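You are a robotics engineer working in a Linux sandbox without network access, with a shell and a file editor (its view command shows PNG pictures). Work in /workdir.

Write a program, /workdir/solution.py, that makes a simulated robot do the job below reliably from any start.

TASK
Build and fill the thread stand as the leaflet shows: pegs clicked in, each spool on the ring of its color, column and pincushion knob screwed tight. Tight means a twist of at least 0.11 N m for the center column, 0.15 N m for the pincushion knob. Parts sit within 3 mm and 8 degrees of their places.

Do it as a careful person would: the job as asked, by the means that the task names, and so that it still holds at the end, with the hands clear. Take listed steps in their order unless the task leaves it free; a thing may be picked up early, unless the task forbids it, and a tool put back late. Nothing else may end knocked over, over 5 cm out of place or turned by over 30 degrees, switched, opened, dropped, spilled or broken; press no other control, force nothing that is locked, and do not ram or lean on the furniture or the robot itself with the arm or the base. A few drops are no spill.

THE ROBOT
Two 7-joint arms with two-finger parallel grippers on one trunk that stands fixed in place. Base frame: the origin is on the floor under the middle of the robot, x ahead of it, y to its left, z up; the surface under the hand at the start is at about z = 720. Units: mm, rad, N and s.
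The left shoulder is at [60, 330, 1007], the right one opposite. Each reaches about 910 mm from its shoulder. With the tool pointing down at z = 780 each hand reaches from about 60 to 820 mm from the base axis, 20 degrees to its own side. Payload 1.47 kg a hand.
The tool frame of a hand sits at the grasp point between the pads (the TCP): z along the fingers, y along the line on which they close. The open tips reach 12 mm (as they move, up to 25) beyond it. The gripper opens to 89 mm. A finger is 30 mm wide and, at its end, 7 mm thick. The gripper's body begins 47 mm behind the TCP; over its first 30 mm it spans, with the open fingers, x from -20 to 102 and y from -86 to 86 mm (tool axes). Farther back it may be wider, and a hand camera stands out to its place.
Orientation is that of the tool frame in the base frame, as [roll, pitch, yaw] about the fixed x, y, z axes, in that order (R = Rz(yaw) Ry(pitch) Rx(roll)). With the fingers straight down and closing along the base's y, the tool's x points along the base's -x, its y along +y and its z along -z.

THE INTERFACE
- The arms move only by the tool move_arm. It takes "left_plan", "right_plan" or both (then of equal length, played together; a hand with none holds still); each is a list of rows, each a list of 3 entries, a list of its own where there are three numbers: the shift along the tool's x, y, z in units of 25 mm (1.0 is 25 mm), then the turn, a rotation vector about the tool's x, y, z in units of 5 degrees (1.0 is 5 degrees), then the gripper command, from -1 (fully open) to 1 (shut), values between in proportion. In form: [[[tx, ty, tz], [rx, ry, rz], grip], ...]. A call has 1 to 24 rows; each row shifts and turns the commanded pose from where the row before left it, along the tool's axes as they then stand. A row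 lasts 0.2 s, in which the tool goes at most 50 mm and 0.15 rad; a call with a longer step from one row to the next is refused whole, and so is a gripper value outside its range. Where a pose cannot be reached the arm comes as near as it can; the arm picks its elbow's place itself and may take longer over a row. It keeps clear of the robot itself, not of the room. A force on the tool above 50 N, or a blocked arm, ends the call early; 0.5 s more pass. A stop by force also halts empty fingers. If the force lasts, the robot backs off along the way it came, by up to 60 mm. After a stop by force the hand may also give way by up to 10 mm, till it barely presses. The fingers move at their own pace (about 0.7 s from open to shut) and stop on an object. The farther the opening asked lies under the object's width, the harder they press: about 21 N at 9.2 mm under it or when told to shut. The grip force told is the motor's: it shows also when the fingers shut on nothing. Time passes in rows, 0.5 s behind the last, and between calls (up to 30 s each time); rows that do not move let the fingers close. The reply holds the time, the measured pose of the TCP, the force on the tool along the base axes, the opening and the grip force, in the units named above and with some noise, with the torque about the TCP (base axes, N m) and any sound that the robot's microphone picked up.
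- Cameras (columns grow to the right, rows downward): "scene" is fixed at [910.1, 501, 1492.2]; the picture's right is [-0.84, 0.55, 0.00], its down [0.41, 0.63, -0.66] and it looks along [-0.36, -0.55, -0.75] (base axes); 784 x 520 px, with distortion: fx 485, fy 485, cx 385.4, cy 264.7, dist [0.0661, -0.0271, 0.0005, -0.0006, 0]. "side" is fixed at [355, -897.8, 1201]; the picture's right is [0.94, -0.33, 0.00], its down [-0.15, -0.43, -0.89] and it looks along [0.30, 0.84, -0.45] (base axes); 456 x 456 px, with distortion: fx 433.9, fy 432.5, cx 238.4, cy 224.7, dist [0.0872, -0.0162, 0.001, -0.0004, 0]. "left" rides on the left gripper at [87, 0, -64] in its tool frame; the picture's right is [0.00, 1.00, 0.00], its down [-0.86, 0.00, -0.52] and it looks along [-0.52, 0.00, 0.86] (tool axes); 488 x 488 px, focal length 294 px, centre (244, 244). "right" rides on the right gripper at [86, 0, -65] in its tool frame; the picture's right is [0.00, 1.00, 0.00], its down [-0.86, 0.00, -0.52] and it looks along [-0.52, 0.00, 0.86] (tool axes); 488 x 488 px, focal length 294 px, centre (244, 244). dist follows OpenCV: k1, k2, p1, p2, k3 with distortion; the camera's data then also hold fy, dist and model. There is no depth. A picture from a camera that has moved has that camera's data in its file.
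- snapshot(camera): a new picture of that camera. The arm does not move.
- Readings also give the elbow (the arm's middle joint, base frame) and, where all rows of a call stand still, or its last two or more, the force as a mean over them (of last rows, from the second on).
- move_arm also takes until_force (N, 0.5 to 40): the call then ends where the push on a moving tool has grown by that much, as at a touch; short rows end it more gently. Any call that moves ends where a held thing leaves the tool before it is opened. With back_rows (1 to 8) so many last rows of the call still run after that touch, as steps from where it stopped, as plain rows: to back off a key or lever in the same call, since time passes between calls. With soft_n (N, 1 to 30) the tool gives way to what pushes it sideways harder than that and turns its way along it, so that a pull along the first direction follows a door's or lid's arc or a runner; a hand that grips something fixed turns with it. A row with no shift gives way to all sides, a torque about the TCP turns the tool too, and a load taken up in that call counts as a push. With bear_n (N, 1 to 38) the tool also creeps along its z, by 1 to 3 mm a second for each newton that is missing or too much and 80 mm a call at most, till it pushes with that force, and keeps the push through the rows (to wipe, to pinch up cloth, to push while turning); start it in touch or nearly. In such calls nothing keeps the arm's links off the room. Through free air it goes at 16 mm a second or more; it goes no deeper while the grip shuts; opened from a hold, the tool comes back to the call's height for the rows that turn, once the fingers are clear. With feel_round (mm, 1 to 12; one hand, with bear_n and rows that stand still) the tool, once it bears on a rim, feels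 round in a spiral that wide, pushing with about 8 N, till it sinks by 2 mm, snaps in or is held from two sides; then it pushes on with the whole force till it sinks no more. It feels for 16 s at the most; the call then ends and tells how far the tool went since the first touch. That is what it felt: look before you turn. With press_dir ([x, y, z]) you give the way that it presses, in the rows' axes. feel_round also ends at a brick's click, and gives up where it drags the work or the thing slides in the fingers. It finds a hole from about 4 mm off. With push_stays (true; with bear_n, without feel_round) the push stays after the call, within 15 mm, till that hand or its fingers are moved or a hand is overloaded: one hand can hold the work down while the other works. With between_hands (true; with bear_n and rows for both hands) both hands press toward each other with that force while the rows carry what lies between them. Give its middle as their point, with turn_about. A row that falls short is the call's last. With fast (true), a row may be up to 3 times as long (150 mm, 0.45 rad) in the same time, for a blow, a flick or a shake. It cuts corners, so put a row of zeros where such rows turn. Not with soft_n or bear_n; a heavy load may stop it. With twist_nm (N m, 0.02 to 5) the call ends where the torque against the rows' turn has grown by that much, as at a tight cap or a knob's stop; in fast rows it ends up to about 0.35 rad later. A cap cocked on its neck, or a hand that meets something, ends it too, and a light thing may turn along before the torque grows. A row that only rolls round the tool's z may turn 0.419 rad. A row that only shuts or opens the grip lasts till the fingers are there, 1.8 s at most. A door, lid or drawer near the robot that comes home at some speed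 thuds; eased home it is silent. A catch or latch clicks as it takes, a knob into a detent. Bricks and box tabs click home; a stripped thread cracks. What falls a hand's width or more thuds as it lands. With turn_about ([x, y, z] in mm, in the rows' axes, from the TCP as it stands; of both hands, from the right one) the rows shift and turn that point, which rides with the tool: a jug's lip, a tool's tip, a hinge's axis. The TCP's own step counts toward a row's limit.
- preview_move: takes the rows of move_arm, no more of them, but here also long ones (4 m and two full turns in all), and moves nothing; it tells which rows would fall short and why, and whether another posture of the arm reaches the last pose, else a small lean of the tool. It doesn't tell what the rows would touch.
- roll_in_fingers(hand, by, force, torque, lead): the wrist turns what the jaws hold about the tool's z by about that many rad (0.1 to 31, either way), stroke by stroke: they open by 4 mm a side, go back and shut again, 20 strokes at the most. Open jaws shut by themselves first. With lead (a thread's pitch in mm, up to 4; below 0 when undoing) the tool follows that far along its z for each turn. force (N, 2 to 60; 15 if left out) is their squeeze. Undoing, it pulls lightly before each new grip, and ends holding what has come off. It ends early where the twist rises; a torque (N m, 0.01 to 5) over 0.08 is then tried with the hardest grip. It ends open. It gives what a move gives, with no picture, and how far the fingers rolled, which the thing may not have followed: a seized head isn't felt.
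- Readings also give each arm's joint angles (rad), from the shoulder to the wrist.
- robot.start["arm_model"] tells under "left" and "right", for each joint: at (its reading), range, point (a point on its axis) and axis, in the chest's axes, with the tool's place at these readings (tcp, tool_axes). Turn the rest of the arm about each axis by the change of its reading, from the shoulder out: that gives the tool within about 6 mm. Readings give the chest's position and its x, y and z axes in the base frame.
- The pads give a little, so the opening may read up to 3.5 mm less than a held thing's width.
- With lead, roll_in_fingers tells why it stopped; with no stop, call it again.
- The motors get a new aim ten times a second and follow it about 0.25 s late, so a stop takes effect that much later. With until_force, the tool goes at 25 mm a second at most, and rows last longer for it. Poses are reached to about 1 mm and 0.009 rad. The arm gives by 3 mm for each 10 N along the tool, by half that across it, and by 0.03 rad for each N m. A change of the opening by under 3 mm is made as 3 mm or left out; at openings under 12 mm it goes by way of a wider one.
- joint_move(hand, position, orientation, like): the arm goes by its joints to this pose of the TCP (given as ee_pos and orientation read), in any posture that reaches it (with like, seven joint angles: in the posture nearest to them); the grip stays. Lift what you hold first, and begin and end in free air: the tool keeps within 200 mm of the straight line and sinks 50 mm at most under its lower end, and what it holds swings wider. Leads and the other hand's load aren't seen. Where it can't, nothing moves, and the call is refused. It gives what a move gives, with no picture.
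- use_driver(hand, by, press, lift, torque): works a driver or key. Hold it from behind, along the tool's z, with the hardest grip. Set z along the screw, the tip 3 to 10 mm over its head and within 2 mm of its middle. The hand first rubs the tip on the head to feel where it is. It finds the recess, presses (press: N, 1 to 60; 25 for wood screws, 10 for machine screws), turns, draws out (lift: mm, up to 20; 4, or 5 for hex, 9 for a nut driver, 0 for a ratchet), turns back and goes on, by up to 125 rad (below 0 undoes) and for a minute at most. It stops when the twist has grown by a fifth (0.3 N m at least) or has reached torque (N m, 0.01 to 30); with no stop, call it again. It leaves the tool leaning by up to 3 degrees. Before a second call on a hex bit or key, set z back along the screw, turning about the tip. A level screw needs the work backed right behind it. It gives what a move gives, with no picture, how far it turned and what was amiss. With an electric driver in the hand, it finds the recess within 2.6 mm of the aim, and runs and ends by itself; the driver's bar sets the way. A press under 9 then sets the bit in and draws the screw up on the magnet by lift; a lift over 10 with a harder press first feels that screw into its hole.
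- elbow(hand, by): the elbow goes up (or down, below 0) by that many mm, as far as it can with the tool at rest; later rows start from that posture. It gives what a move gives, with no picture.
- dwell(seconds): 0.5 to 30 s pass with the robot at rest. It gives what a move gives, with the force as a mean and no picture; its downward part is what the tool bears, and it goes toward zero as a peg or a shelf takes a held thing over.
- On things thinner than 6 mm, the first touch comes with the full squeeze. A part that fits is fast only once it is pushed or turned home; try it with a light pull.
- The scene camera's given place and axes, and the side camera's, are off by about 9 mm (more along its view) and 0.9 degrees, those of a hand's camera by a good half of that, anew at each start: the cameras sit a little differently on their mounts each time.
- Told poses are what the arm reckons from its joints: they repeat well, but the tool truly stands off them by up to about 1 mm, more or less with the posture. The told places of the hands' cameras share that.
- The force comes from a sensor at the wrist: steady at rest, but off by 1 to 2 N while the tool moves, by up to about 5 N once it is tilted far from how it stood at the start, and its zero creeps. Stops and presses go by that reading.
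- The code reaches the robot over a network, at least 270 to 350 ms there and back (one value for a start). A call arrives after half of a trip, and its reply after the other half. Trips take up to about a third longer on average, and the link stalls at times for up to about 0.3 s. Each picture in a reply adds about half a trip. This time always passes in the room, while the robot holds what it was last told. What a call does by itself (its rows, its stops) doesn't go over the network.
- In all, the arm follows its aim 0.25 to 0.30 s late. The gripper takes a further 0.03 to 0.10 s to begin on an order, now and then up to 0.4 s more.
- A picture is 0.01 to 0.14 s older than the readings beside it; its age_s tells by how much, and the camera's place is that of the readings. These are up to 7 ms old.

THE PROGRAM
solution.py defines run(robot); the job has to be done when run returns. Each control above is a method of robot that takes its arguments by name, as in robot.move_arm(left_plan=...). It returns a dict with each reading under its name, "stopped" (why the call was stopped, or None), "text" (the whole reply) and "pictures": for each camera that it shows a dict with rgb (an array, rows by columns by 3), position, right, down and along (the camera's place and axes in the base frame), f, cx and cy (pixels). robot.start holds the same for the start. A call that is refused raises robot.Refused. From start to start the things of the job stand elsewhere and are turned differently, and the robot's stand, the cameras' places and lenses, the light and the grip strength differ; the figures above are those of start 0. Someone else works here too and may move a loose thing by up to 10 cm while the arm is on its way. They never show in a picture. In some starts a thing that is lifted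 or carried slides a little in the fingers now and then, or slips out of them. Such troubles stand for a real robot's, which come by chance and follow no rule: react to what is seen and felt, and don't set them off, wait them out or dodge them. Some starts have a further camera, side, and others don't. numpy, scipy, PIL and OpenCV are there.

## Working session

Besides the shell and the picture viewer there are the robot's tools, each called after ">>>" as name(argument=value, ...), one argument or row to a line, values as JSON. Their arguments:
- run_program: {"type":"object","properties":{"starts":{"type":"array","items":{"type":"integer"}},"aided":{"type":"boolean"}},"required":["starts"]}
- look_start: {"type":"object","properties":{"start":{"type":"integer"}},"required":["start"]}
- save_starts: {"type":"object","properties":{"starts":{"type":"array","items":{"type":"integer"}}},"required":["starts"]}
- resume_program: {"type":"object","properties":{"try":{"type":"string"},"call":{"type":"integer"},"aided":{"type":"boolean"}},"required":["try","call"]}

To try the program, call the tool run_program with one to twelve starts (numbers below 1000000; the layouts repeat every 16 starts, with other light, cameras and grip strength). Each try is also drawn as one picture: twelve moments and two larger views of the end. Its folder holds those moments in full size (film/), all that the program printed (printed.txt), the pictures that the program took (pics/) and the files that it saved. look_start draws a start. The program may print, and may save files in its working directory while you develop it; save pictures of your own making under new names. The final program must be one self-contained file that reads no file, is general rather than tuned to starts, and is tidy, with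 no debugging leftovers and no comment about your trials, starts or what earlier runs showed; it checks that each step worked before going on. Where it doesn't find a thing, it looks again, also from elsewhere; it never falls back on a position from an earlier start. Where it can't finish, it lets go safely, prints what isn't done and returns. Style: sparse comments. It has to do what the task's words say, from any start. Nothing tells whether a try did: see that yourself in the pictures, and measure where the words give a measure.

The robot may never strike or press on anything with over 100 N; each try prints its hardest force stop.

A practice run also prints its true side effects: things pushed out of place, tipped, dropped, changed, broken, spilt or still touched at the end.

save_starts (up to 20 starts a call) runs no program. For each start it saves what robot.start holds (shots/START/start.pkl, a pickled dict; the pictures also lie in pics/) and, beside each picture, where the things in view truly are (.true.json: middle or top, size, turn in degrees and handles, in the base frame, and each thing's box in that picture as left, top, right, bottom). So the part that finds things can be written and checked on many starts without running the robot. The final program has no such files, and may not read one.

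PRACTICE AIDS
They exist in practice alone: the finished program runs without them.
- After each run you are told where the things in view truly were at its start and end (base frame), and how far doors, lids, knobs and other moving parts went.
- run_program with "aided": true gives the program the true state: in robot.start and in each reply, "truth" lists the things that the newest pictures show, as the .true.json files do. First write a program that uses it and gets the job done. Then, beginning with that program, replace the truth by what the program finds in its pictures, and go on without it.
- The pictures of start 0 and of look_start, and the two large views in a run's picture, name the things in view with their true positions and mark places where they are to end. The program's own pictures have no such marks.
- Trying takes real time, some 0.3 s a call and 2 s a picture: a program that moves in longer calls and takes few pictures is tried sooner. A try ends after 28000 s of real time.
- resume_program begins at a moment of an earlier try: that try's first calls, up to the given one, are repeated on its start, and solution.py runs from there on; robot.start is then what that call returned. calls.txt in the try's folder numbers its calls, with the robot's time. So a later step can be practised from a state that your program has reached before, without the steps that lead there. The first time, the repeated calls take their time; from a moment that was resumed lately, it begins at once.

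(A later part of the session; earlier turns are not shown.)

```bash
cd /workdir; cat src/d_world.py
```

```text
# ---------------------------------------------------------------- the work place

TABLE_GUESS, MAT_THICKNESS = 720.0, 6.0
LEAFLET_SLOPE, LEAFLET_HEIGHT = np.radians(60), 260.0
AREA = np.array([[380.0, -660.0], [960.0, 660.0]])


def convincing(model, pose, score):
    """A lying peg needs a good match, as any rim on wood looks somewhat like one."""
    return score > (0.5 if model is PEG and pose.tilt > 0.5 else 0.3)


def on_plane(view, pixel, z):
    ray = view.camera.R @ np.r_[(np.asarray(pixel) - view.centre) / view.f, 1]
    return view.camera.p + ray * (z - view.camera.p[2]) / min(ray[2], -0.05)


def spot_rings(view, z):
    """The base's rough pose in one view, and the pixels of the rings that agree with it."""
    blobs = []
    for color in COLORS:
        mask = cv2.morphologyEx(np.uint8(view.labels == LABEL[color]), cv2.MORPH_OPEN, np.ones((3, 3)))
        _, _, stats, centres = cv2.connectedComponentsWithStats(mask)
        blobs += [(color, c, on_plane(view, c, z)) for c, s in zip(centres[1:], stats[1:]) if s[4] > 150]
    best = None, {}
    for (first, _, a), (second, _, b) in itertools.combinations(blobs, 2):
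        seen, known = b - a, RINGS[second] - RINGS[first]
        if first == second or abs(np.linalg.norm(seen) / np.linalg.norm(known) - 1) > 0.1:
            continue
        pose = standing([0, 0, 0], np.arctan2(seen[1], seen[0]) - np.arctan2(known[1], known[0]))
        pose = pose.shifted((a + b) / 2 - pose((RINGS[first] + RINGS[second]) / 2))
        agree = {color: pixel for color, pixel, at in blobs if np.linalg.norm(pose(RINGS[color]) - at) < 7}
        around = view.label(pose([108 * heading(angle) for angle in range(19)]))
        if len(agree) > max(3, len(best[1])) and (around == LABEL["mat"]).sum() > 0.4 * (around != UNSEEN).sum():
            best = pose, agree
    return best


def calibrate(views, z):
    """The camera's error on its mount and the base's pose, from views of the rings. None if too few show them."""
    sights = [(view, *spot_rings(view, z)) for view in views]
    sights = [sight for sight in sights if sight[2]]
    if len(sights) < 4:
        return None
    start = np.r_[np.zeros(6), sights[0][1].p, sights[0][1].yaw]
    slack = np.r_[[10] * 3, [0.02] * 3, 100, 100, 10, 1]

    def solve(guess, marks, scale):
        def errors(x):
            parts = [(x - start) / slack]
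            for view, points, pixels, normals in marks:
                view.correct(x[:6])
                error = view.project(standing(x[6:9], x[9])(points)) - pixels
                parts.append(error.ravel() if normals is None else (error * normals).sum(1))
            return np.concatenate(parts)
        return least_squares(errors, guess, loss="cauchy", f_scale=scale, x_scale=slack).x

    x = solve(start, [(view, [RINGS[c] for c in rings], np.array(list(rings.values())), None)
                      for view, _, rings in sights], 3.0)
    spokes = np.array([heading(angle) for angle in np.linspace(0, 2 * np.pi, 40, endpoint=False)] * 6)
    points = np.repeat(list(RINGS.values()), 40, 0) + RING_RADIUS * spokes
    inner = np.hypot(*points[:, :2].T) < 76
    points, tangents = points[inner], np.cross(UP, spokes[inner])
    for reach in (4, 3, 2):
        base, marks = standing(x[6:9], x[9]), []
        for view, _, _ in sights:
            view.correct(x[:6])
            normals = view.normals(base(points), tangents @ base.R.T)
            offsets, weights = view.edges(base(points), normals, reach)
            pixels = view.project(base(points)) + offsets[:, None] * normals
            marks.append((view, points, pixels, normals * weights[:, None]))
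        x = solve(x, marks, 0.4)
    return x[:6], standing(x[6:9], x[9])


def floor_map(views, material, z, step):
    """Cells on a level, and the share of the views that show the material at each."""
    xs, ys = (np.arange(lo, hi, step) for lo, hi in AREA.T)
    cells = np.stack(np.broadcast_arrays(xs[:, None], ys, z), -1)
    labels = np.array([view.label(cells) for view in views])
    return cells, (labels == LABEL[material]).sum(0) / np.maximum((labels != UNSEEN).sum(0), 1)


def largest_patch(mask):
    count, patches, stats, _ = cv2.connectedComponentsWithStats(
        cv2.morphologyEx(np.uint8(mask), cv2.MORPH_OPEN, np.ones((3, 3))))
    return patches == (1 + stats[1:, 4].argmax() if count > 1 else -1)


@dataclass(eq=False)
class Part:
    model: Model
    pose: Pose = None
    seat: object = None
    inspected: bool = False
    misses: tuple = ()

    @property
    def name(self):
        return f"{self.model.color} spool" if self.model.color else self.model.kind

    @property
    def centre(self):
        return self.pose(self.model.middle)


class World:
    """What stands where."""

    def __init__(self, base, views):
        self.base = base
        self.mat_z = base.p[2]
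        self.table_z = self.mat_z - MAT_THICKNESS
        cells, share = floor_map(views, "mat", self.mat_z, 2.0)
        centre, size, angle = cv2.minAreaRect(np.float32(cells[largest_patch(share > 0.5)][:, :2]))
        self.mat, self.mat_size = standing([*centre, self.mat_z], np.radians(angle)), np.array(size) + 2
        self.leaflet, self.leaflet_width = self.find_leaflet(views)
        self.leaflet_points = self.cover_leaflet()
        self.holders = []
        self.parts = []

    def find_leaflet(self, views):
        cells, share = floor_map(views, "grey", self.table_z, 2.0)
        patch = largest_patch((share > 0.5) & (cells[..., 0] > self.base.p[0] + BASE.radius))
        columns = np.flatnonzero(patch.any(0))
        if len(columns) < 50:
            return None, 0
        x, y = cells[patch.argmax(0)[columns], columns, :2].T
        front = x < np.median(x) + 15
        for tolerance in (6, 4, 3, 3):
            line = np.polyfit(y[front], x[front], 1)
            front = np.abs(np.polyval(line, y) - x) < tolerance
        front = np.abs(np.polyval(line, y) - x) < 14
        middle = (y[front].min() + y[front].max()) / 2
        return standing([np.polyval(line, middle) - 1, middle, self.table_z], -np.arctan(line[0])), np.ptp(y[front])

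    def cover_leaflet(self):
        if self.leaflet is None:
            return np.zeros((0, 3))
        half, points = self.leaflet_width / 2, []
        for z in np.arange(0, LEAFLET_HEIGHT, 6.0):
            x = z / np.tan(LEAFLET_SLOPE)
            points += [(x, y, z) for y in np.linspace(-half, half, 60)]
            points += [(back, y, z) for back in np.arange(x, 200, 12) for y in (-half, half)]
        return self.leaflet(points)

    def on_leaflet(self, points):
        if self.leaflet is None:
            return np.zeros(points.shape[:-1], bool)
        q = self.leaflet.local(points)
        return (q[..., 0] > 0) & (np.abs(q[..., 1]) < self.leaflet_width / 2)

    def inside_mat(self, points):
        return (self.mat_size / 2 - np.abs(self.mat.local(points)[..., :2])).min(-1)

    def ground(self, points, margin=0.0):
        """The height of whatever lies under the points: table, mat or base."""
        on_base = np.linalg.norm((points - self.base.p)[..., :2], axis=-1) < BASE.radius + margin
        return self.table_z + MAT_THICKNESS * (self.inside_mat(points) > -margin) + BASE_HEIGHT * on_base

    def things(self, *left_out):
        return ([(BASE, self.base)] + [(HOLDER, pose) for pose in self.holders]
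                + [(part.model, part.pose) for part in self.parts if part.pose and part not in left_out])

    def holder_of(self, pose):
        return next((holder for holder in self.holders if np.linalg.norm(holder.p - pose.p) < 6), None)

    def empty_holders(self):
        taken = [self.holder_of(part.pose) for part in self.parts if part.pose]
        return [holder for holder in self.holders if not any(holder is other for other in taken)]

    def move_base(self, pose):
        for part in self.parts:
            if part.seat:
                part.pose = pose @ self.base.inverse() @ part.pose
        self.base = pose

    def level_under(self, model, pose):
        """The height of the ground that bears the part, or None where it may tip over an edge."""
        level = self.ground(pose(model.hull), 2).max()
        return level if self.ground(pose(model.points.mean(0)), -3) > level - 1 else None

    def settle(self, model, pose, views, others=(), radius=5.0):
        """Measures a loose part. A lying column is tried both ways round, as its rod is hard to make out."""
        fits = [self.fit_at_rest(model, pose, views, others, radius)]
        if model is COLUMN and pose.tilt > 1:
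            fits.append(self.fit_at_rest(model, fits[0][0] @ Pose(UP * COLUMN_SHOULDER, DOWN), views, others, 5))
            fits = [(pose, score * np.clip(rod_contrast(pose, views) / 2, 0.3, 1)) for pose, score in fits]
        return max(fits, key=lambda hit: hit[1])

    def fit_at_rest(self, model, pose, views, others, radius):
        """On even ground a part must stand or lie level."""
        pose, score = track(model, pose, views, [8, 8, 4, 0.2, 0.2, 0.3], others, grid(radius))
        level = self.level_under(model, pose)
        rest = min(rest_tilts(model), key=lambda tilt: abs(tilt - pose.tilt))
        if level is not None and abs(rest - pose.tilt) < 0.35:
            sideways = unit(np.cross(UP, pose.axis))
            flat = pose.turned(sideways * (rest - pose.tilt), pose(model.middle))
            flat = flat.shifted(UP * (level - flat(model.hull)[:, 2].min()))
            flat, flat_score = track(model, flat, views, [8, 8, 0.3, 0.003, 0.003, 0.3], others, grid(3))
            if flat_score > 0.8 * score:
                return flat, flat_score
        return pose, score

    def search(self, model, views, others, count=1, near=None, radius=130):
        """Up to count places where the views show such a part, best first."""
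        plain = Model("tier", model.solids[0], step=model.step) if model is TIER else model
        spacing = 48 if model is TIER else 24
        hints = []
        for spot in self.likely_spots(model, views, spacing):
            if near is not None and np.linalg.norm((spot - near)[:2]) > radius + spacing:
                continue
            shifts = grid(0.72 * spacing, 2.4)
            shifts[:, 2] = self.ground(spot + shifts)
            shifts = shifts[~self.on_leaflet(spot + shifts)]
            close = closest_views(views, spot + UP * self.mat_z)
            for pose in rest_poses(model) if len(shifts) else ():
                pose = pose.shifted(spot + UP * shifts[0, 2])
                scores = match(plain, pose, close, shifts - UP * shifts[0, 2])
                hints.append((scores.max(), pose.shifted(shifts[scores.argmax()] - UP * shifts[0, 2])))
        found, tried, others = [], [], list(others)
        for score, pose in sorted(hints, key=lambda hint: -hint[0]):
            centre = pose(model.middle)
            alike = [between(pose.axis, old.axis) for old in tried if np.linalg.norm(old(model.middle) - centre) < 14]
            if len(tried) > 4 + 4 * count or score < 0.1:
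                break
            if len(alike) > 2 or min(alike, default=1) < 0.4 or any(overlap(model, pose, *other) for other in others):
                continue
            tried.append(pose)
            close = closest_views(views, centre)
            if model is TIER:
                pose, _ = self.settle(plain, pose, close, others)
                pose = max((pose @ standing([0, 0, 0], yaw) for yaw in np.radians(np.arange(0, 90, 3))),
                           key=lambda turned: match(model, turned, close)[0])
            found.append(self.settle(model, pose, close, others, 3.0))
        chosen = []
        for pose, score in sorted(found, key=lambda hit: -hit[1]):
            free = not any(overlap(model, pose, *other) for other in others)
            if convincing(model, pose, score) and free and len(chosen) < count:
                chosen.append((pose, score))
                others.append((model, pose))
        return chosen

    def likely_spots(self, model, views, spacing):
        material = model.color or {"column": "walnut", "knob": "pink", "bobbin": "grey"}.get(model.kind, "wood")
        height = 45 if model is RACKED_PEG else {"knob": 22, "spool": 15}.get(model.kind, 4)
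        cells, share = floor_map(views, material, self.mat_z + height, 3.0)
        if model.kind == "peg":
            share = share * (self.inside_mat(cells) > 0)
        share = cv2.blur(share * ~self.on_leaflet(cells), (2, 2) if model.kind == "peg" else (3, 3))
        size = spacing // 3
        best = cv2.dilate(share, np.ones((size, size)), anchor=(size // 2, size // 2))[::size, ::size]
        spots = cells[::size, ::size] * [1, 1, 0]
        if model in (RACKED_PEG, TIER):
            best[np.linalg.norm((spots - self.base.p)[..., :2], axis=-1) < BASE.radius - 20] = 0
        return spots[best > 0.4]


def closest_views(views, point, count=4):
    showing = [view for view in views if (view.label(point + grid(10, 10)) != UNSEEN).any()]
    return sorted(showing, key=lambda view: np.linalg.norm(view.camera.p - point))[:count]


def rod_contrast(column, views):
    """How much the place of the column's rod differs in colour from both of its sides."""
    axis, contrasts = column(np.arange(COLUMN_SHOULDER + 5, COLUMN.height - 2)[:, None] * UP), []
    for view in views:
        points = axis + np.array([-6, -1.5, 0, 1.5, 6])[:, None, None] * unit(np.cross(column.axis, view.camera.p - axis))
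        shade = view.smooth[view.index(points)]
        difference = np.linalg.norm(shade[1:-1] - shade[[0, -1], None], axis=-1).mean(1).min(0)
        contrasts += list(difference[(view.label(points) != UNSEEN).all(0)])
    return np.median(contrasts) if len(contrasts) > 5 else 1.6


def rest_tilts(model):
    return {RACKED_PEG: [0], TIER: [0], KNOB: [0, 1.12], COLUMN: [0, 1.585]}.get(model, [0, np.pi / 2, np.pi])


def rest_poses(model):
    """The ways in which a part can stand or lie, with its middle over the origin."""
    turns = {COLUMN: range(0, 360, 12), KNOB: range(0, 360, 30), PEG: range(0, 180, 6)}.get(model, range(0, 180, 15))
    poses = []
    for tilt in rest_tilts(model)[:2]:
        for turn in np.radians(turns) if tilt else [0]:
            pose = Pose(np.zeros(3), rot(heading(turn) * tilt))
            poses.append(pose.shifted(-pose(model.middle) * [1, 1, 0] - UP * pose(model.hull)[:, 2].min()))
    return poses


def overlap(model, pose, other, other_pose):
    distance = np.linalg.norm(pose(model.middle) - other_pose(other.middle))
    if other is HOLDER or distance > model.size + other.size:
        return False
    if model is other and distance < 1.5 * min(model.radius, model.height / 2):
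        return True
    return any(b.solids[0].contains(q.local(p(a.solids[0].core())), 0).mean() > 0.2
               for a, p, b, q in ((model, pose, other, other_pose), (other, other_pose, model, pose)))
```

```bash
cd /workdir; cat src/e_arm.py src/f_plan.py
```

```text
# ---------------------------------------------------------------- the arms

FULL_OPEN = 89.0
LENS = np.array([87.0, 0.0, -64.0])
WRIST_BACK, WRIST_OFFSET, MAX_STRETCH, FULL_STRETCH = 247.0, 76.0, 639.0, 646.0
ROW_SHIFT, ROW_TURN, MAX_ROWS = 47.0, 0.145, 24
STROKE, LEAD = 4.7, 1.0
SAG, SPREAD = 0.9, 0.3  # mm that the outstretched arm gives upward and outward for each newton of push


class Setback(Exception):
    """Something didn't work out, but can be tried again."""


class Trouble(Exception):
    """The job can't go on."""


def tool_pose(coords):
    """Coords are the TCP's place, its yaw, and its lean about the base's x and y."""
    return Pose(np.array(coords[:3], float), rot([*coords[4:], 0]) @ rot(UP * coords[3]) @ DOWN)


def row(start, end, opening):
    turn = Rotation.from_matrix(start.R.T @ end.R).as_rotvec(degrees=True)
    return [(start.local(end.p) / 25).tolist(), (turn / 5).tolist(), float(np.clip(1 - 2 * opening / FULL_OPEN, -1, 1))]


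class Arm:
    def __init__(self, robot, name):
        self.robot, self.name, self.side = robot, name, 1 if name == "left" else -1
        self.shoulder = np.array(robot.start["chest position"]) + [60, 330 * self.side, 0]
        self.opening = FULL_OPEN
        self.mount, self.white = np.zeros(6), None
        self.held = self.hold = None
        self.clicks = 0
        self.read(robot.start)
        self.tare()

    def read(self, reply, trust=0.0):
        """Takes in the readings. Trust is the weight of the reckoned aim against the measured pose."""
        self.reply = reply
        self.pose = Pose(np.array(reply[f"{self.name}_ee_pos"], float),
                         Rotation.from_euler("xyz", reply[f"{self.name}_orientation"]).as_matrix())
        self.width = reply[f"{self.name}_gripper_width"]
        self.joints = reply[f"{self.name}_joint angles"]
        self.strain = np.array([reply[f"{self.name}_ft_force"][2], reply[f"{self.name}_wrist_torque"][2]])
        self.clicks += bool(re.search("heard:.*(snap|click)", reply.get("text", "")))
        if trust:
            miss = Rotation.from_matrix(self.aim.R @ self.pose.R.T).as_rotvec()
            self.aim = Pose(self.pose.p + np.clip(trust * (self.aim.p - self.pose.p), -0.7, 0.7),
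                            rot(trust * miss) @ self.pose.R)
        else:
            self.aim = self.pose
        log_reply(self, reply)  # dbg

    def tare(self):
        self.zero = self.strain

    @property
    def load(self):
        return (self.strain - self.zero)[0]

    @property
    def twist(self):
        return (self.strain - self.zero)[1]

    def wrist(self, pose):
        return pose.p - WRIST_BACK * pose.axis - self.shoulder

    def bearing(self, pose):
        x, y, _ = self.wrist(pose)
        return np.arctan2(y, x)

    def winding(self, pose):
        """How far the last joint is turned from its end stop, at which the camera faces the shoulder."""
        x = rot(swing(pose.axis, -UP)) @ pose.R[:, 0]
        return (self.side * (np.arctan2(-x[1], -x[0]) - self.bearing(pose)) + 0.1) % (2 * np.pi) - 0.1

    def coords(self, pose):
        return np.r_[pose.p, self.bearing(pose) + self.side * self.winding(pose), swing(-UP, pose.axis)[:2]]

    def stretch(self, pose):
        wrist = self.wrist(pose)
        along = wrist @ pose.axis
        return np.hypot(along, np.linalg.norm(wrist - along * pose.axis) - WRIST_OFFSET)

    def reaches(self, pose, limit=MAX_STRETCH):
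        margin = 0.25 + 0.5 * between(pose.axis, -UP)
        return (self.stretch(pose) < limit and np.linalg.norm(self.wrist(pose)[:2]) > 270
                and margin < self.winding(pose) < 5.9 - margin)

    def drawn_in(self, pose):
        while self.stretch(pose) > MAX_STRETCH - 2:
            pose = pose.shifted(-3 * heading(self.bearing(pose)))
        return pose

    def facing(self, point, winding, pitch=0.0):
        """The tool pointing down at a place, with its camera tipped up by the pitch."""
        x, y, _ = np.array(point, float) - self.shoulder
        pose = tool_pose([*point, np.arctan2(y, x) + self.side * winding, 0, 0])
        return pose @ Pose(np.zeros(3), rot([0, pitch, 0]))

    def steps(self, start, waypoints, shift=ROW_SHIFT, turn=ROW_TURN):
        poses = [start]
        for goal in waypoints:
            a, b = self.coords(poses[-1]), self.coords(goal)
            angle = abs(b[3] - a[3]) + np.linalg.norm((b - a)[4:]) + 1e-6
            count = max(np.linalg.norm((b - a)[:3]) / shift, angle / turn)
            poses += [tool_pose(c) for c in np.linspace(a, b, int(np.ceil(count)) + 1)[1:]]
        return poses

    def move(self, *waypoints, opening=None, shift=ROW_SHIFT, rest=0, **options):
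        """Goes through the waypoints; False if a touch or a limit ended that early."""
        self.opening = self.opening if opening is None else opening
        poses = self.steps(self.aim, waypoints, shift)
        poses += poses[-1:] * rest
        for i in range(0, len(poses) - 1, MAX_ROWS):
            piece = poses[i:i + MAX_ROWS + 1]
            plan = [row(a, b, self.opening) for a, b in zip(piece, piece[1:])]
            reply = self.robot.move_arm(**{f"{self.name}_plan": plan}, **options)
            arrived = not reply["stopped"] and "out of reach" not in reply["text"]
            self.aim = piece[-1]
            self.read(reply, 0.7 * (arrived and "bear_n" not in options))
            if not arrived:
                return False
        return True

    def go(self, *waypoints, **options):
        if not self.move(*waypoints, **options):
            raise Setback(f"the {self.name} arm didn't get there")

    def grip(self, opening):
        self.move(opening=opening, rest=1)

    def sink(self, over, z, pace=3.0):
        """Comes in under a pose, then goes straight down to a height or till it touches."""
        self.aim = self.pose
        self.move(over.shifted(-2 * UP), over.shifted(UP * (z - over.p[2])), until_force=3, shift=pace)

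    def probe(self, over, floor, mouth, radius, force):
        """Feels for a hole under a pose and at six spots round it; True once the tool is below the mouth's height."""
        self.go(over, rest=1)
        self.tare()
        for aside in [np.zeros(3)] + [radius * heading(i * np.pi / 3) for i in range(6)]:
            if aside.any():
                raised = self.aim.shifted(3.5 * UP)
                over = over.shifted(UP * (raised.p[2] - over.p[2]))
                self.go(raised, over.shifted(aside), rest=1)
            self.sink(over.shifted(aside), floor)
            if self.pose.p[2] > mouth:
                self.push(force, over.p + aside)
            log("probe", (self.pose.p - over.p)[:2].round(1), round(self.pose.p[2] - mouth, 1), round(self.load, 1))  # dbg
            self.ease()
            if self.pose.p[2] < mouth:
                return True
        return False

    def push(self, force, over):
        """Presses down till something clicks or the force is reached, and keeps the tool over the spot."""
        clicks, floor = self.clicks, self.pose.p[2] - 8
        for _ in range(4 + int(force / 3)):
            more = min(force - self.load, 4.5)
            if more < 1 or self.clicks > clicks or self.pose.p[2] < floor:
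                break
            inward = -0.7 * SPREAD * more * heading(self.bearing(self.pose))
            self.move(self.aim.shifted(inward - SAG * more * UP + 0.7 * (over - self.pose.p) * [1, 1, 0]), rest=1)

    def ease(self):
        """Takes the push off."""
        if self.load > 2:
            self.move(self.aim.shifted(self.load * (SAG * UP + 0.7 * SPREAD * heading(self.bearing(self.pose)))), rest=1)

    def roll(self, angle, pace=0.4):
        """Turns about the tool's own axis."""
        count = int(np.ceil(abs(angle) / pace))
        plan = [row(self.aim, self.aim @ standing([0, 0, 0], angle / count), self.opening) for _ in range(count)]
        if plan:
            self.read(self.robot.move_arm(**{f"{self.name}_plan": plan}))

    def wind_back(self):
        self.roll(self.side * self.joints[6] - STROKE / 2)

    def screw_stroke(self, axis, twist):
        """Turns clockwise about an upright axis, following the thread; False if the twist rose first."""
        angles = np.arange(0, self.side * self.joints[6] + STROKE / 2, 0.14)[1:]
        return self.move(*[self.aim.turned(-UP * angle, axis).shifted(-UP * LEAD * angle / (2 * np.pi))
                           for angle in angles], twist_nm=twist)

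    def could(self, *waypoints):
        poses = self.steps(self.aim, waypoints, 2000, 1.5)[:MAX_ROWS + 1]
        plan = [row(a, b, self.opening) for a, b in zip(poses, poses[1:])]
        try:
            text = self.robot.preview_move(**{f"{self.name}_plan": plan})["text"]
        except self.robot.Refused:
            return True
        log("preview", text)  # dbg
        return "fall short" not in text

    def snapshot(self):
        return self.robot.snapshot(camera=self.name)["pictures"][self.name], self.pose, self.width

    def look(self):
        view = View(*self.snapshot(), self.mount, self.white)
        log_view(self, view)  # dbg
        return view
# ---------------------------------------------------------------- grasps and paths

@dataclass
class Zone:
    """A stretch of a part's axis that the pads can hold, and where along it and how deep they best do so."""
    low: float
    high: float
    width: float
    height: float
    depth: float


ZONES = {
    "column": [Zone(27, 66, 24, 52, 12), Zone(68, 93, 6, 84, 8)],
    "peg": [Zone(20, 66, 7, 54, 9)],
    "spool": [Zone(0, 44, 30, 32, 12)],
    "tier": [Zone(DISC, HUB_TOP, 23.8, 12, 4.2)],
    "bobbin": [Zone(0, 11.5, 20.6, 6, 4.2)],
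    "knob": [Zone(17, 27, 42.6, 22, 10)],
}
SPINS = np.radians(np.arange(0, 360, 10))
BETWEEN_PINS = np.radians([45, 135, 225, 315])


@dataclass
class Grasp:
    zone: Zone
    pitch: float
    depth: float

    def tool(self, spin):
        """The tool's pose in the part's frame."""
        R = rot(UP * spin) @ DOWN @ rot([0, self.pitch, 0])
        # A short part is held near the pads' lower corner, where they reach farthest down its side.
        aside = np.clip(-35 * self.pitch, -7, 7) if self.zone.high - self.zone.low < 15 and abs(self.pitch) < 0.7 else 0
        return Pose(UP * self.zone.height - R @ [aside, 0, tip_reach(self.zone.width) - self.depth], R)

    def contact(self):
        """The length of the part's axis that lies between the pads."""
        x, _, z = self.tool(0).local(np.arange(self.zone.low, self.zone.high, 0.5)[:, None] * UP).T
        return 0.5 * ((np.abs(x) < 14) & (z < tip_reach(self.zone.width) - min(2, self.zone.width / 7))).sum()


@dataclass
class Plan:
    arm: Arm
    grasp: Grasp
    start: Pose
    pick: Pose
    opening: float
    goal: Pose
    place: Pose


class Room:
    """Tells how much space the gripper has."""

    def __init__(self, world, *left_out):
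        self.world = world
        self.points = np.vstack([pose(model.cloud) for model, pose in world.things(*left_out)] + [world.leaflet_points])

    def around(self, point, radius=330):
        nearby = copy.copy(self)
        nearby.points = self.points[np.linalg.norm(self.points - point, axis=1) < radius]
        return nearby

    def gaps(self, pose, opening, margin=1.0, points=None):
        boxes = np.vstack([finger_boxes(opening)[:4] + np.outer([-1, 1], [margin, margin, 0]),
                           BODY_BOXES + np.array([[-4], [4]])])
        q = pose.local(self.points if points is None else points)
        q[:, 1] = np.abs(q[:, 1])
        q = q[((q > boxes[:, 0].min(0) - 25) & (q < boxes[:, 1].max(0) + 25)).all(1)][:, None]
        outside = np.maximum(np.maximum(boxes[:, 0] - q, q - boxes[:, 1]), 0)
        return np.r_[np.sqrt((outside ** 2).sum(-1).min(1, initial=625)), 25]

    def headroom(self, pose, opening):
        fingers, body = pose(corners(finger_boxes(opening))), pose(corners(BODY_BOXES))
        fingers = np.linspace(fingers[:, :4], fingers[:, 4:], 6)
        return min((fingers[..., 2] - self.world.ground(fingers, 3)).min(), body[..., 2].min() - self.world.mat_z - 8)

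    def clearance(self, pose, opening, held=None, hold=None):
        gap = min(self.gaps(pose, opening).min(), self.headroom(pose, opening))
        if held:
            x, y, z = (pose @ hold).local(self.points).T
            beside, beyond = np.hypot(x, y) - held.radius, np.maximum(-z, z - held.height)
            gap = min(gap, np.hypot(np.maximum(beside, 0), np.maximum(beyond, 0)).min(initial=25),
                      (pose @ hold)(held.cloud)[:, 2].min() - self.world.mat_z)
        return gap

    def crowding(self, pose, opening, shut, ways, own):
        """A cost that grows as things come close to the gripper at and on its ways to the pose; inf at a clash."""
        if min(self.headroom(pose, opening), self.headroom(pose, shut)) < 0.9:
            return np.inf
        cost = 0
        for shift in [np.zeros(3)] + [way * distance for way in ways for distance in (12, 26, 45)]:
            gaps = self.gaps(pose.shifted(shift), opening)
            if gaps.min() < 1 or self.gaps(pose.shifted(shift), opening, 0, own).min() < 0.9:
                return np.inf
            cost = max(cost, np.exp(-gaps.min() / 6) + 0.2 * np.log1p(np.exp(-gaps / 4).sum()))
        return cost


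def release_opening(zone):
    return max(zone.width + 7, 13)


def spins_for(model):
    return BETWEEN_PINS if model is TIER else SPINS


def best_pick(arm, room, part, start, grasp):
    """The cost, tool pose and opening of the best way to take a part with this grasp."""
    best, own = (np.inf, None, None), start(part.model.cloud)
    for spin in spins_for(part.model):
        pose = start @ grasp.tool(spin)
        if pose.axis[2] > -0.45 or not (arm.reaches(pose) and arm.reaches(pose.shifted(20 * UP))):
            continue
        for spare in (14, 9, 6):
            opening = max(grasp.zone.width + spare, 12.5)
            cost = room.crowding(pose, opening, grasp.zone.width, [-pose.axis, UP], own)
            cost += 2 / spare + 0.04 * abs(arm.winding(pose) - 2) + 2 * abs(pose.R[2, 1]) * (start.tilt > 0.5)
            cost += sum(np.linalg.norm(pose(LENS) - miss(LENS)) < 40 for miss in part.misses)
            if cost < best[0]:
                best = cost, pose, opening
    return best


def best_place(arm, room, model, goal, grasp, winding, lift):
    best, own = (np.inf, None), goal(model.cloud)
    limit = FULL_STRETCH if model in (COLUMN, KNOB) else MAX_STRETCH
    for spin in spins_for(model):
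        pose = goal @ grasp.tool(spin)
        if abs(pose.R[2, 1]) < 0.1 and pose.axis[2] < -0.05 and arm.reaches(pose.shifted(lift * UP), limit):
            cost = room.crowding(pose, release_opening(grasp.zone), grasp.zone.width, [UP], own)
            cost += 0.05 * abs(arm.winding(pose) - winding) + max(arm.stretch(pose) - 600, 0) / 200
            if cost < best[0]:
                best = cost, pose
    return best


def either_way_up(part):
    """The poses that the part can be taken to have, as some have two like ends."""
    if part.model.kind in ("spool", "peg", "bobbin"):
        poses = [part.pose, part.pose @ Pose(UP * part.model.height, DOWN)]
        return [pose for pose in poses if pose.tilt < 2]
    return [part.pose]


def plans(arms, world, part, goals, pitches, least_contact, lift=25.0):
    """Ways to carry the part to one of the goals with one grasp, the likeliest first."""
    model, room = part.model, Room(world, part)
    near_start, near_goals = room.around(part.centre), [room.around(goal.p) for goal in goals]
    for group in pitches:
        options = []
        for arm, zone, pitch, start in itertools.product(arms, ZONES[model.kind], group, either_way_up(part)):
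            for depth in np.arange(zone.depth, -5, -max(zone.depth / 8, 0.8)):
                grasp = Grasp(zone, np.radians(pitch), depth)
                if grasp.contact() < min(least_contact, (zone.high - zone.low) * least_contact / 25):
                    break
                pick_cost, pick, opening = best_pick(arm, near_start, part, start, grasp)
                if pick is None:
                    continue
                places = [(*best_place(arm, near, model, goal, grasp, arm.winding(pick), lift), goal)
                          for goal, near in zip(goals, near_goals)]
                cost, place, goal = min(places, default=(0, None, None),
                                        key=lambda option: option[0] + np.linalg.norm(option[2].p - start.p) / 2000)
                if place is not None:
                    cost += pick_cost + 4 / grasp.contact() + 0.7 * (zone is not ZONES[model.kind][0])
                    cost += max(arm.stretch(pick) - 560, 0) / 300
                    options.append((cost, Plan(arm, grasp, start, pick, opening, goal, place)))
                    break
        yield from (plan for _, plan in sorted(options, key=lambda option: option[0]))


def free_spots(world, part, arms, seat):
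    """Roomy places on the mat from where a hand can take the part to its seat."""
    def distances(arm, points):
        return np.linalg.norm((points - arm.shoulder)[..., :2], axis=-1)

    points = Room(world, part).points[::3, :2]
    spots = world.mat(grid(460, 20))
    finishers = [arm for arm in arms if distances(arm, seat) < max(690, min(distances(a, seat) for a in arms) + 1)]
    spots = spots[(world.inside_mat(spots) > part.model.radius + 8)
                  & np.any([distances(arm, spots) < 680 for arm in finishers], 0)]
    space = np.linalg.norm(spots[:, None, :2] - points, axis=-1).min(1) - part.model.radius
    nearest = min(arms, key=lambda arm: distances(arm, part.centre))
    merit = np.minimum(space, 70) - np.abs(spots[:, 1] - seat[1]) / 12 - np.maximum(distances(nearest, spots) - 660, 0)
    chosen = []
    for i in np.argsort(-merit):
        if space[i] > 4 and len(chosen) < 4 and all(np.linalg.norm(spots[i] - spot) > 55 for spot in chosen):
            chosen.append(spots[i])
    return chosen


def route(arm, room, start, goal, opening, held=None, hold=None):
    """Waypoints from the start to the goal that keep clear of things and within reach."""
    ends = [min(room.clearance(pose, opening, held, hold) - 0.5, 14) for pose in (start, goal)]

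    def at(pose, z, back):
        return arm.drawn_in(Pose(np.r_[min(pose.p[0], max(pose.p[0] - back, 520)), pose.p[1], z], pose.R))

    def shortfall(waypoints):
        worst = 0
        for pose in arm.steps(start, waypoints, 18, 0.15)[1:]:
            wanted = min(14, *(gap + 0.15 * np.linalg.norm(pose.p - end.p) for gap, end in zip(ends, (start, goal))))
            worst = max(worst, wanted - room.clearance(pose, opening, held, hold), arm.stretch(pose) - FULL_STRETCH - 1)
            if worst > 15:
                break
        return worst

    top, tried = max(start.p[2], goal.p[2]), []
    options = [[goal]] + [[at(start, top + rise, back), at(goal, top + rise, back), goal]
                          for back in (0, 60, 130) for rise in (0, 30, 65, 110, 160) if top + rise < 1030]
    options += [[at(start, start.p[2] + 30, 0), at(start, z, 130), at(goal, z, 130), at(goal, goal.p[2] + 30, 0), goal]
                for z in (top + 50, 960)]
    for waypoints in options:
        tried.append((shortfall(waypoints), waypoints))
        if tried[-1][0] <= 0:
            break
    log("route", round(min(option[0] for option in tried), 1), len(tried), arm.coords(goal).round(2))  # dbg
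    return min(tried, key=lambda option: option[0])[1]
```

```bash
cd /workdir; sed -n 1,330p src/g_job.py
```

```text
# ---------------------------------------------------------------- handling loose parts

EASY_POSTURE = [0.3, 0.0, -0.2, 2.0, 0.0, 1.1]
SMALL_PITCHES = [[0], [-5, 5], [-10, 10], [-15, 15], [-21, 21]]
WIDE_PITCHES = [[-28, 28, -36, 36], [-45, 45, 55, 62, 70, 78], [85]]
LYING_PITCHES = [[-90, 90], [-78, 78, -102, 102], [-65, 65, -115, 115], [-50, 50, -130, 130]]
PROBE_RADII = [1.3, 2.3, 1.8]


class Handler:
    """Finds parts, picks them up and sets them down, with one arm at work at a time."""

    def __init__(self, robot):
        self.robot = robot
        self.arms = [Arm(robot, "right"), Arm(robot, "left")]
        self.world = self.plan = None

    # ---- moving about

    @staticmethod
    def home(arm):
        return arm.facing([500, 560 * arm.side, 920], 1.5)

    def park(self, arm):
        if np.linalg.norm(arm.pose.p - self.home(arm).p) > 30:
            self.travel(arm, self.home(arm))

    def make_way(self, arm):
        for other in self.arms:
            if other is not arm:
                self.park(other)

    def take_up_posture(self, arm, pose):
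        angles = Rotation.from_matrix(pose.R).as_euler("xyz")
        try:
            arm.read(self.robot.joint_move(hand=arm.name, position=pose.p.tolist(), orientation=angles.tolist(),
                                           like=EASY_POSTURE + [arm.winding(pose) - 3.0]))
        except self.robot.Refused:
            log("joint_move refused")  # dbg
            arm.go(pose)

    def untangle(self, arm):
        """Goes up and home, into a posture that leaves all joints room."""
        log("untangle", arm.joints)  # dbg
        arm.move(arm.drawn_in(arm.aim.shifted(UP * max(975 - arm.aim.p[2], 0))))
        self.take_up_posture(arm, self.home(arm))

    def travel(self, arm, goal, opening=None):
        for _ in range(2):
            held = arm.held and arm.held.model
            waypoints = route(arm, Room(self.world, arm.held), arm.aim, goal, max(arm.width, opening or 0), held, arm.hold)
            if arm.move(*waypoints, opening=opening, rest=1):
                return
            if arm.reply["stopped"]:
                break
            self.untangle(arm)
        raise Setback(f"the {arm.name} arm didn't get there")

    # ---- looking

    @staticmethod
    def survey_poses(arm, turn):
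        spots = [(470, 430), (660, 400), (660, 110), (470, 110)]
        if turn % 2:
            return [arm.drawn_in(arm.facing([x + 30, (y - 60) * arm.side, 950], 1.7)) for x, y in spots]
        return [arm.facing([x, y * arm.side, 985], 0.35, -0.15 * (x > 600)) for x, y in spots]

    def get_bearings(self):
        """Calibrates both hand cameras on the base's rings and maps the table."""
        for arm in self.arms:
            self.take_up_posture(arm, self.survey_poses(arm, 0)[0])
        seen = []
        for arm in self.arms:
            for turn in range(3):
                shots = []
                for pose in self.survey_poses(arm, turn):
                    arm.go(pose, opening=FULL_OPEN, rest=1)
                    shots.append(arm.snapshot())
                arm.white = mat_shade([picture["rgb"] for picture, _, _ in shots])
                views = [View(*shot, arm.mount, arm.white) for shot in shots if arm.white is not None]
                for view in views: log_view(arm, view)  # dbg
                result = self.calibrate(arm, views)
                if result:
                    break
            else:
                raise Trouble("the base isn't to be seen")
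            arm.mount, base = result
            log("mount", arm.mount.round(3), base.p.round(2), base.yaw)  # dbg
            for view in views:
                view.correct(arm.mount)
            seen += views
            arm.go(self.home(arm))
        world = self.world = World(base, seen)
        world.holders = [pose for pose, _ in world.search(RACKED_PEG, seen, world.things(), 6)]
        world.parts = [Part(PEG, pose) for pose in world.holders + [None] * (6 - len(world.holders))]
        world.parts += [Part(model) for model in [*SPOOLS.values(), KNOB, COLUMN, TIER] + [BOBBIN] * 4]
        self.find_missing(seen)

    @staticmethod
    def calibrate(arm, views):
        z = TABLE_GUESS + MAT_THICKNESS + BASE_HEIGHT
        base, rings = max((spot_rings(view, z) for view in views), key=lambda sight: len(sight[1]), default=(0, {}))
        if not rings:
            return None
        views = list(views)
        for distance, winding, pitch in [(190, 0.35, -0.3), (230, 1.0, 0), (190, 1.7, 0), (200, 2.4, 0.1),
                                         (190, 3.1, 0.35)]:
            pose = arm.facing(base.p, winding, pitch)
            pose = pose.shifted(BASE_HEIGHT * UP - pose.R @ (LENS + distance * np.array([-0.52, 0, 0.86])))
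            arm.go(arm.drawn_in(pose.shifted(UP * max(base.p[2] + 115 - pose.p[2], 0))), rest=1)
            views.append(arm.look())
        return calibrate(views, z)

    def find_missing(self, views, near=None):
        for model in dict.fromkeys(part.model for part in self.world.parts if part.pose is None):
            missing = [part for part in self.world.parts if part.pose is None and part.model is model]
            found = self.world.search(model, views, self.world.things(), len(missing), near)
            for part, (pose, _) in zip(missing, found):
                part.pose, part.inspected = pose, False
                log("found", part.name, pose(model.middle).round(1), round(np.degrees(pose.tilt)), round(_, 2))  # dbg

    def survey(self, turn):
        views = []
        for arm in self.arms:
            self.make_way(arm)
            for pose in self.survey_poses(arm, turn):
                self.travel(arm, pose, FULL_OPEN)
                views.append(arm.look())
        self.find_missing(views)

    def look_at(self, arm, point, like, earlier=(), opening=None, distance=125):
        """A view of the point with the tool turned much like the given pose, from a side not seen from yet."""
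        room, held = Room(self.world, arm.held).around(point, 450), arm.held and arm.held.model
        width = max(arm.width if opening is None else opening, 0)
        sights = [unit(view.camera.p - point) for view in earlier]
        others = [thing for thing in self.world.things(arm.held) if np.linalg.norm(thing[1].local(point)[:2]) > 5]
        options = []
        for turn, pitch, x, back in itertools.product((0, 0.6, -0.6, 1.3, -1.3, 2.2, -2.2), (0, 0.25, -0.25, 0.5, -0.5),
                                                      (75, 45, 15), (0, 35, 80)):
            R = rot(UP * turn) @ like.R @ rot([0, pitch, 0])
            pose = Pose(point - R @ [x, 0, LENS[2] + distance + back], R)
            sight = unit(pose(LENS) - point)
            cost = 0.5 * abs(turn) + 1.5 * abs(pitch) + back / 100 + 1.5 * between(sight, UP) * (not sights)
            cost += sum(5 * max(0.55 - between(sight, other), 0) for other in sights)
            if R[2, 2] < -0.6 and sight[2] > 0.6 and arm.reaches(pose) and (x > 40 or not held):
                options.append((cost, pose))
        for _, pose in sorted(options, key=lambda option: option[0]):
            if room.clearance(pose, width, held, arm.hold) > 9 and not any(
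                    model.hides(at.local(point[None]), at.local(pose(LENS)))[0] for model, at in others):
                self.travel(arm, pose, opening)
                return arm.look()
        raise Setback("there is no place to look from")

    def look_for(self, part, arm, spot):
        """Searches round the spot for a part that has gone astray."""
        part.pose, views = None, []
        point = np.r_[spot[:2], self.world.ground(spot) + 10]
        like = arm.facing(point, np.clip(arm.winding(arm.pose), 0.8, 5))
        for _ in range(2):
            views.append(self.look_at(arm, point, like, views, FULL_OPEN, 200))
        self.find_missing(views, point)

    def measure(self, part, views):
        """Updates a loose part from close views, the newest last. False if it isn't near where it was."""
        model, others, holder = part.model, self.world.things(part), self.world.holder_of(part.pose)
        if model is PEG and holder:
            others = [thing for thing in others if thing[1] is not holder]
            pose, score = track(RACKED_PEG, part.pose, views, [5, 5, 0.3, 0.006, 0.006, 0.1], others, grid(5))
        else:
            pose, score = self.world.settle(model, part.pose, views, others)
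            if model is KNOB or score < 0.45:
                pose, score = max([(pose, score)] + self.world.search(model, views, others, 1, part.centre, 5),
                                  key=lambda hit: hit[1])
        newest = match(model, pose, views[-1:], others=others)[0]
        log("measure", part.name, pose(model.middle).round(1), "moved", (pose(model.middle) - part.centre).round(1), "tilt", round(np.degrees(pose.tilt), 1), round(score, 2), round(newest, 2))  # dbg
        if not convincing(model, pose, min(score, newest) + 0.05):
            return False
        part.pose, part.inspected = pose, True
        return True

    # ---- picking up

    def ways(self, part, goal, depth):
        """Plans that take the part to the goal, then plans that bring it where it is easier to take."""
        model, world = part.model, self.world
        if min(pose.tilt for pose in either_way_up(part)) < (0.05 if part.inspected else 0.12):
            pitches = SMALL_PITCHES[:1 if model in (COLUMN, KNOB) else 4 if model.height < 30 else 5]
            yield from ((plan, True) for plan in plans(self.arms, world, part, [goal], pitches, 12, depth + 5))
        spots = free_spots(world, part, self.arms, goal.p)
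        stands = world.empty_holders() if model is PEG else [standing(spot, part.pose.yaw) for spot in spots]
        yield from ((plan, False) for plan in plans(self.arms, world, part, stands, SMALL_PITCHES + WIDE_PITCHES, 10))
        if part.pose.tilt > 0.5:
            lying = rest_poses(model)[1:]
            rests = [pose.shifted(spot) for spot in spots[:2] for pose in lying[::max(len(lying) // 6, 1)]]
            yield from ((plan, False) for plan in plans(self.arms, world, part, rests, LYING_PITCHES, 7))

    def choose(self, parts, goal, depth):
        for part in parts:
            for plan, final in self.ways(part, goal, depth):
                arm = plan.arm
                self.make_way(arm)
                if abs(arm.joints[2]) > 1.3:
                    self.untangle(arm)
                log("plan", part.name, arm.name, "final" * final, "pitch", round(np.degrees(plan.grasp.pitch)), "w", plan.grasp.zone.width, "depth", round(plan.grasp.depth, 1), "open", plan.opening, arm.coords(plan.pick).round(1), arm.coords(plan.place).round(1))  # dbg
                if arm.could(plan.pick.shifted(60 * UP), plan.pick, plan.place.shifted(30 * UP), plan.place):
                    self.plan = plan
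                    return part, final
        raise Trouble(f"there is no way to take the {parts[0].name}")

    def pick(self, part, final):
        plan = self.plan
        arm, zone = plan.arm, plan.grasp.zone
        part.pose = plan.start
        point = part.pose(UP * zone.height)
        like = plan.pick if plan.pick.axis[2] < -0.8 else plan.pick.turned(0.5 * swing(plan.pick.axis, -UP), point)
        views = [self.look_at(arm, point, like, opening=max(plan.opening, 60))]
        self.follow(part, views)
        dip = ((plan.pick(UP * tip_reach(zone.width)) - part.pose(part.model.hull)) @ plan.pick.axis).max()
        self.travel(arm, plan.pick.shifted(-plan.pick.axis * min(dip + 12, 45)))
        self.follow(part, views + [arm.look()])
        if final and part.pose.tilt > 0.05:
            raise Setback(f"the {part.name} stands askew")
        arm.go(plan.pick.shifted(-plan.pick.axis * min(dip + 6, 40)), opening=plan.opening, rest=2)
        if not arm.move(plan.pick, until_force=6):
            log("early touch", arm.pose.local(plan.pick.p).round(1))  # dbg
            if np.linalg.norm(arm.pose.p - plan.pick.p) > 2.5:
                self.give_up_pick(part)
            arm.go(arm.pose.shifted(-1.5 * arm.pose.axis))
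        arm.grip(0)
        log("gripped", arm.width, arm.pose.local(part.pose(UP * zone.height)).round(1))  # dbg
        if not self.holding():
            self.give_up_pick(part)
        hold = arm.pose.inverse() @ part.pose
        gripped = hold(UP * zone.height)
        arm.hold = hold.turned(swing(hold.axis, unit(hold.axis * [1, 0, 1])), gripped).shifted([0, -gripped[1], 0])
        arm.held, part.misses = part, ()
        spindle = part.pose.local(Room(self.world, part).points)
        lift = 8 + spindle[(np.hypot(*spindle[:, :2].T) < 5) & (spindle[:, 2] < 70), 2].max(initial=16)
        arm.move(arm.aim.shifted(UP * lift), shift=12)
        if not self.holding():
            raise Setback(f"the {part.name} slipped out")

    def follow(self, part, views):
        """Fits the pick to where the views show the part."""
        plan, model = self.plan, part.model
        if not self.measure(part, views):
            spot, part.pose = part.centre, None
            self.find_missing(views[-1:], spot)
            if part.pose is None:
                self.look_for(part, plan.arm, spot)
            raise Setback(f"the {part.name} wasn't where it had been seen")
        if between(part.pose.axis, plan.start.axis) > 0.07 or np.linalg.norm(part.centre - plan.start(model.middle)) > 12:
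            raise Setback(f"the {part.name} lay otherwise than it had seemed")
        frame = plan.start if model is TIER else part.pose
        spin = (frame.inverse() @ plan.pick @ plan.grasp.tool(0).inverse()).yaw
        plan.start, plan.pick = part.pose, part.pose @ plan.grasp.tool(spin)
        lacking = 0.9 - Room(self.world, part).headroom(plan.pick, plan.grasp.zone.width)
        plan.pick = plan.pick.shifted(-plan.pick.axis * max(lacking, 0))

    def give_up_pick(self, part):
        part.misses += (self.plan.pick,)
        self.let_go(self.plan.opening, -40 * self.plan.pick.axis)
        raise Setback(f"the fingers missed the {part.name}")

    def holding(self):
        return 0.7 * self.plan.grasp.zone.width < self.plan.arm.width < self.plan.grasp.zone.width + 3

    def check_hold(self, views):
        """Measures how the part sits in the fingers, in which it may have slid."""
        arm = self.plan.arm
        if not self.holding():
            raise Setback(f"the {arm.held.name} slipped out")
        model, views = arm.held.model, [view.from_tool() for view in views]
        still = refine(model, arm.hold, views, [1, 1, 0.1, 0.015, 0.005, 0.02])
        slides = (np.arange(3, 26)[:, None, None] * (-UP @ arm.pose.R * [1, 0, 1]) + grid(1)).reshape(-1, 3)
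        slid, score = track(model, arm.hold, views[-1:], [1.5, 1, 2, 0.015, 0.06, 0.02], (), slides)
        log("in hand", (still.p - arm.hold.p).round(1), (still.axis - arm.hold.axis).round(3), match(model, still, views[-1:]).round(2), "slid", (slid.p - arm.hold.p).round(1), (slid.axis - arm.hold.axis).round(2), round(score, 2))  # dbg
        arm.hold = slid if score > match(model, still, views[-1:])[0] + 0.15 else still

    # ---- setting down

    def placing(self, goal, place):
        """The tool pose near the given one that puts the held part at the goal."""
        arm = self.plan.arm
        held = place @ arm.hold
        place = place.turned(swing(held.axis, goal.axis), held.p)
        if arm.held.model is TIER:
            place = place.turned(UP * wrap(goal.yaw - held.yaw, np.pi / 2), held.p)
        return place.shifted(goal.p - held.p)

    def let_go(self, opening, way):
        arm = self.plan.arm
        arm.grip(opening)
        arm.held = arm.hold = None
        arm.move(arm.aim.shifted(way), shift=20, rest=1)

    def set_down(self, goal, place):
        arm, zone = self.plan.arm, self.plan.grasp.zone
        part = arm.held
        depth = HOLDER.height if part.model is PEG and goal.tilt < 0.5 else 0
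        self.travel(arm, self.placing(goal, place).shifted((depth + 22) * UP))
        self.check_hold([arm.look()])
        place = self.placing(goal, place)
        over = place.shifted((depth + 6) * UP)
        if not depth:
            arm.go(over, rest=1)
            arm.sink(over, place.p[2] - 6)
        elif not any(arm.probe(over, place.p[2] - 6, place.p[2] + depth - 5, radius, 0) for radius in PROBE_RADII):
            raise Setback("the peg doesn't go into its holder")
        log("set down", (arm.pose.p - place.p).round(1))  # dbg
        part.pose = goal.shifted((arm.pose.p - place.p) * [1, 1, 0])
        self.let_go(release_opening(zone) + 4, 40 * UP)

    def free_hand(self):
        """Puts back what a setback has left in the hand, or looks for it if it has fallen."""
        arm = self.plan and self.plan.arm
        if arm and arm.held:
            arm.move(rest=3)
            if self.holding():
                self.set_down(self.plan.start, self.plan.pick)
            else:
                part, spot = arm.held, arm.pose(arm.hold(arm.held.model.middle))
                part.pose = None
                self.let_go(self.plan.opening, 20 * UP)
                self.look_for(part, arm, spot)


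# ---------------------------------------------------------------- building the stand

TWIST = 0.21
```

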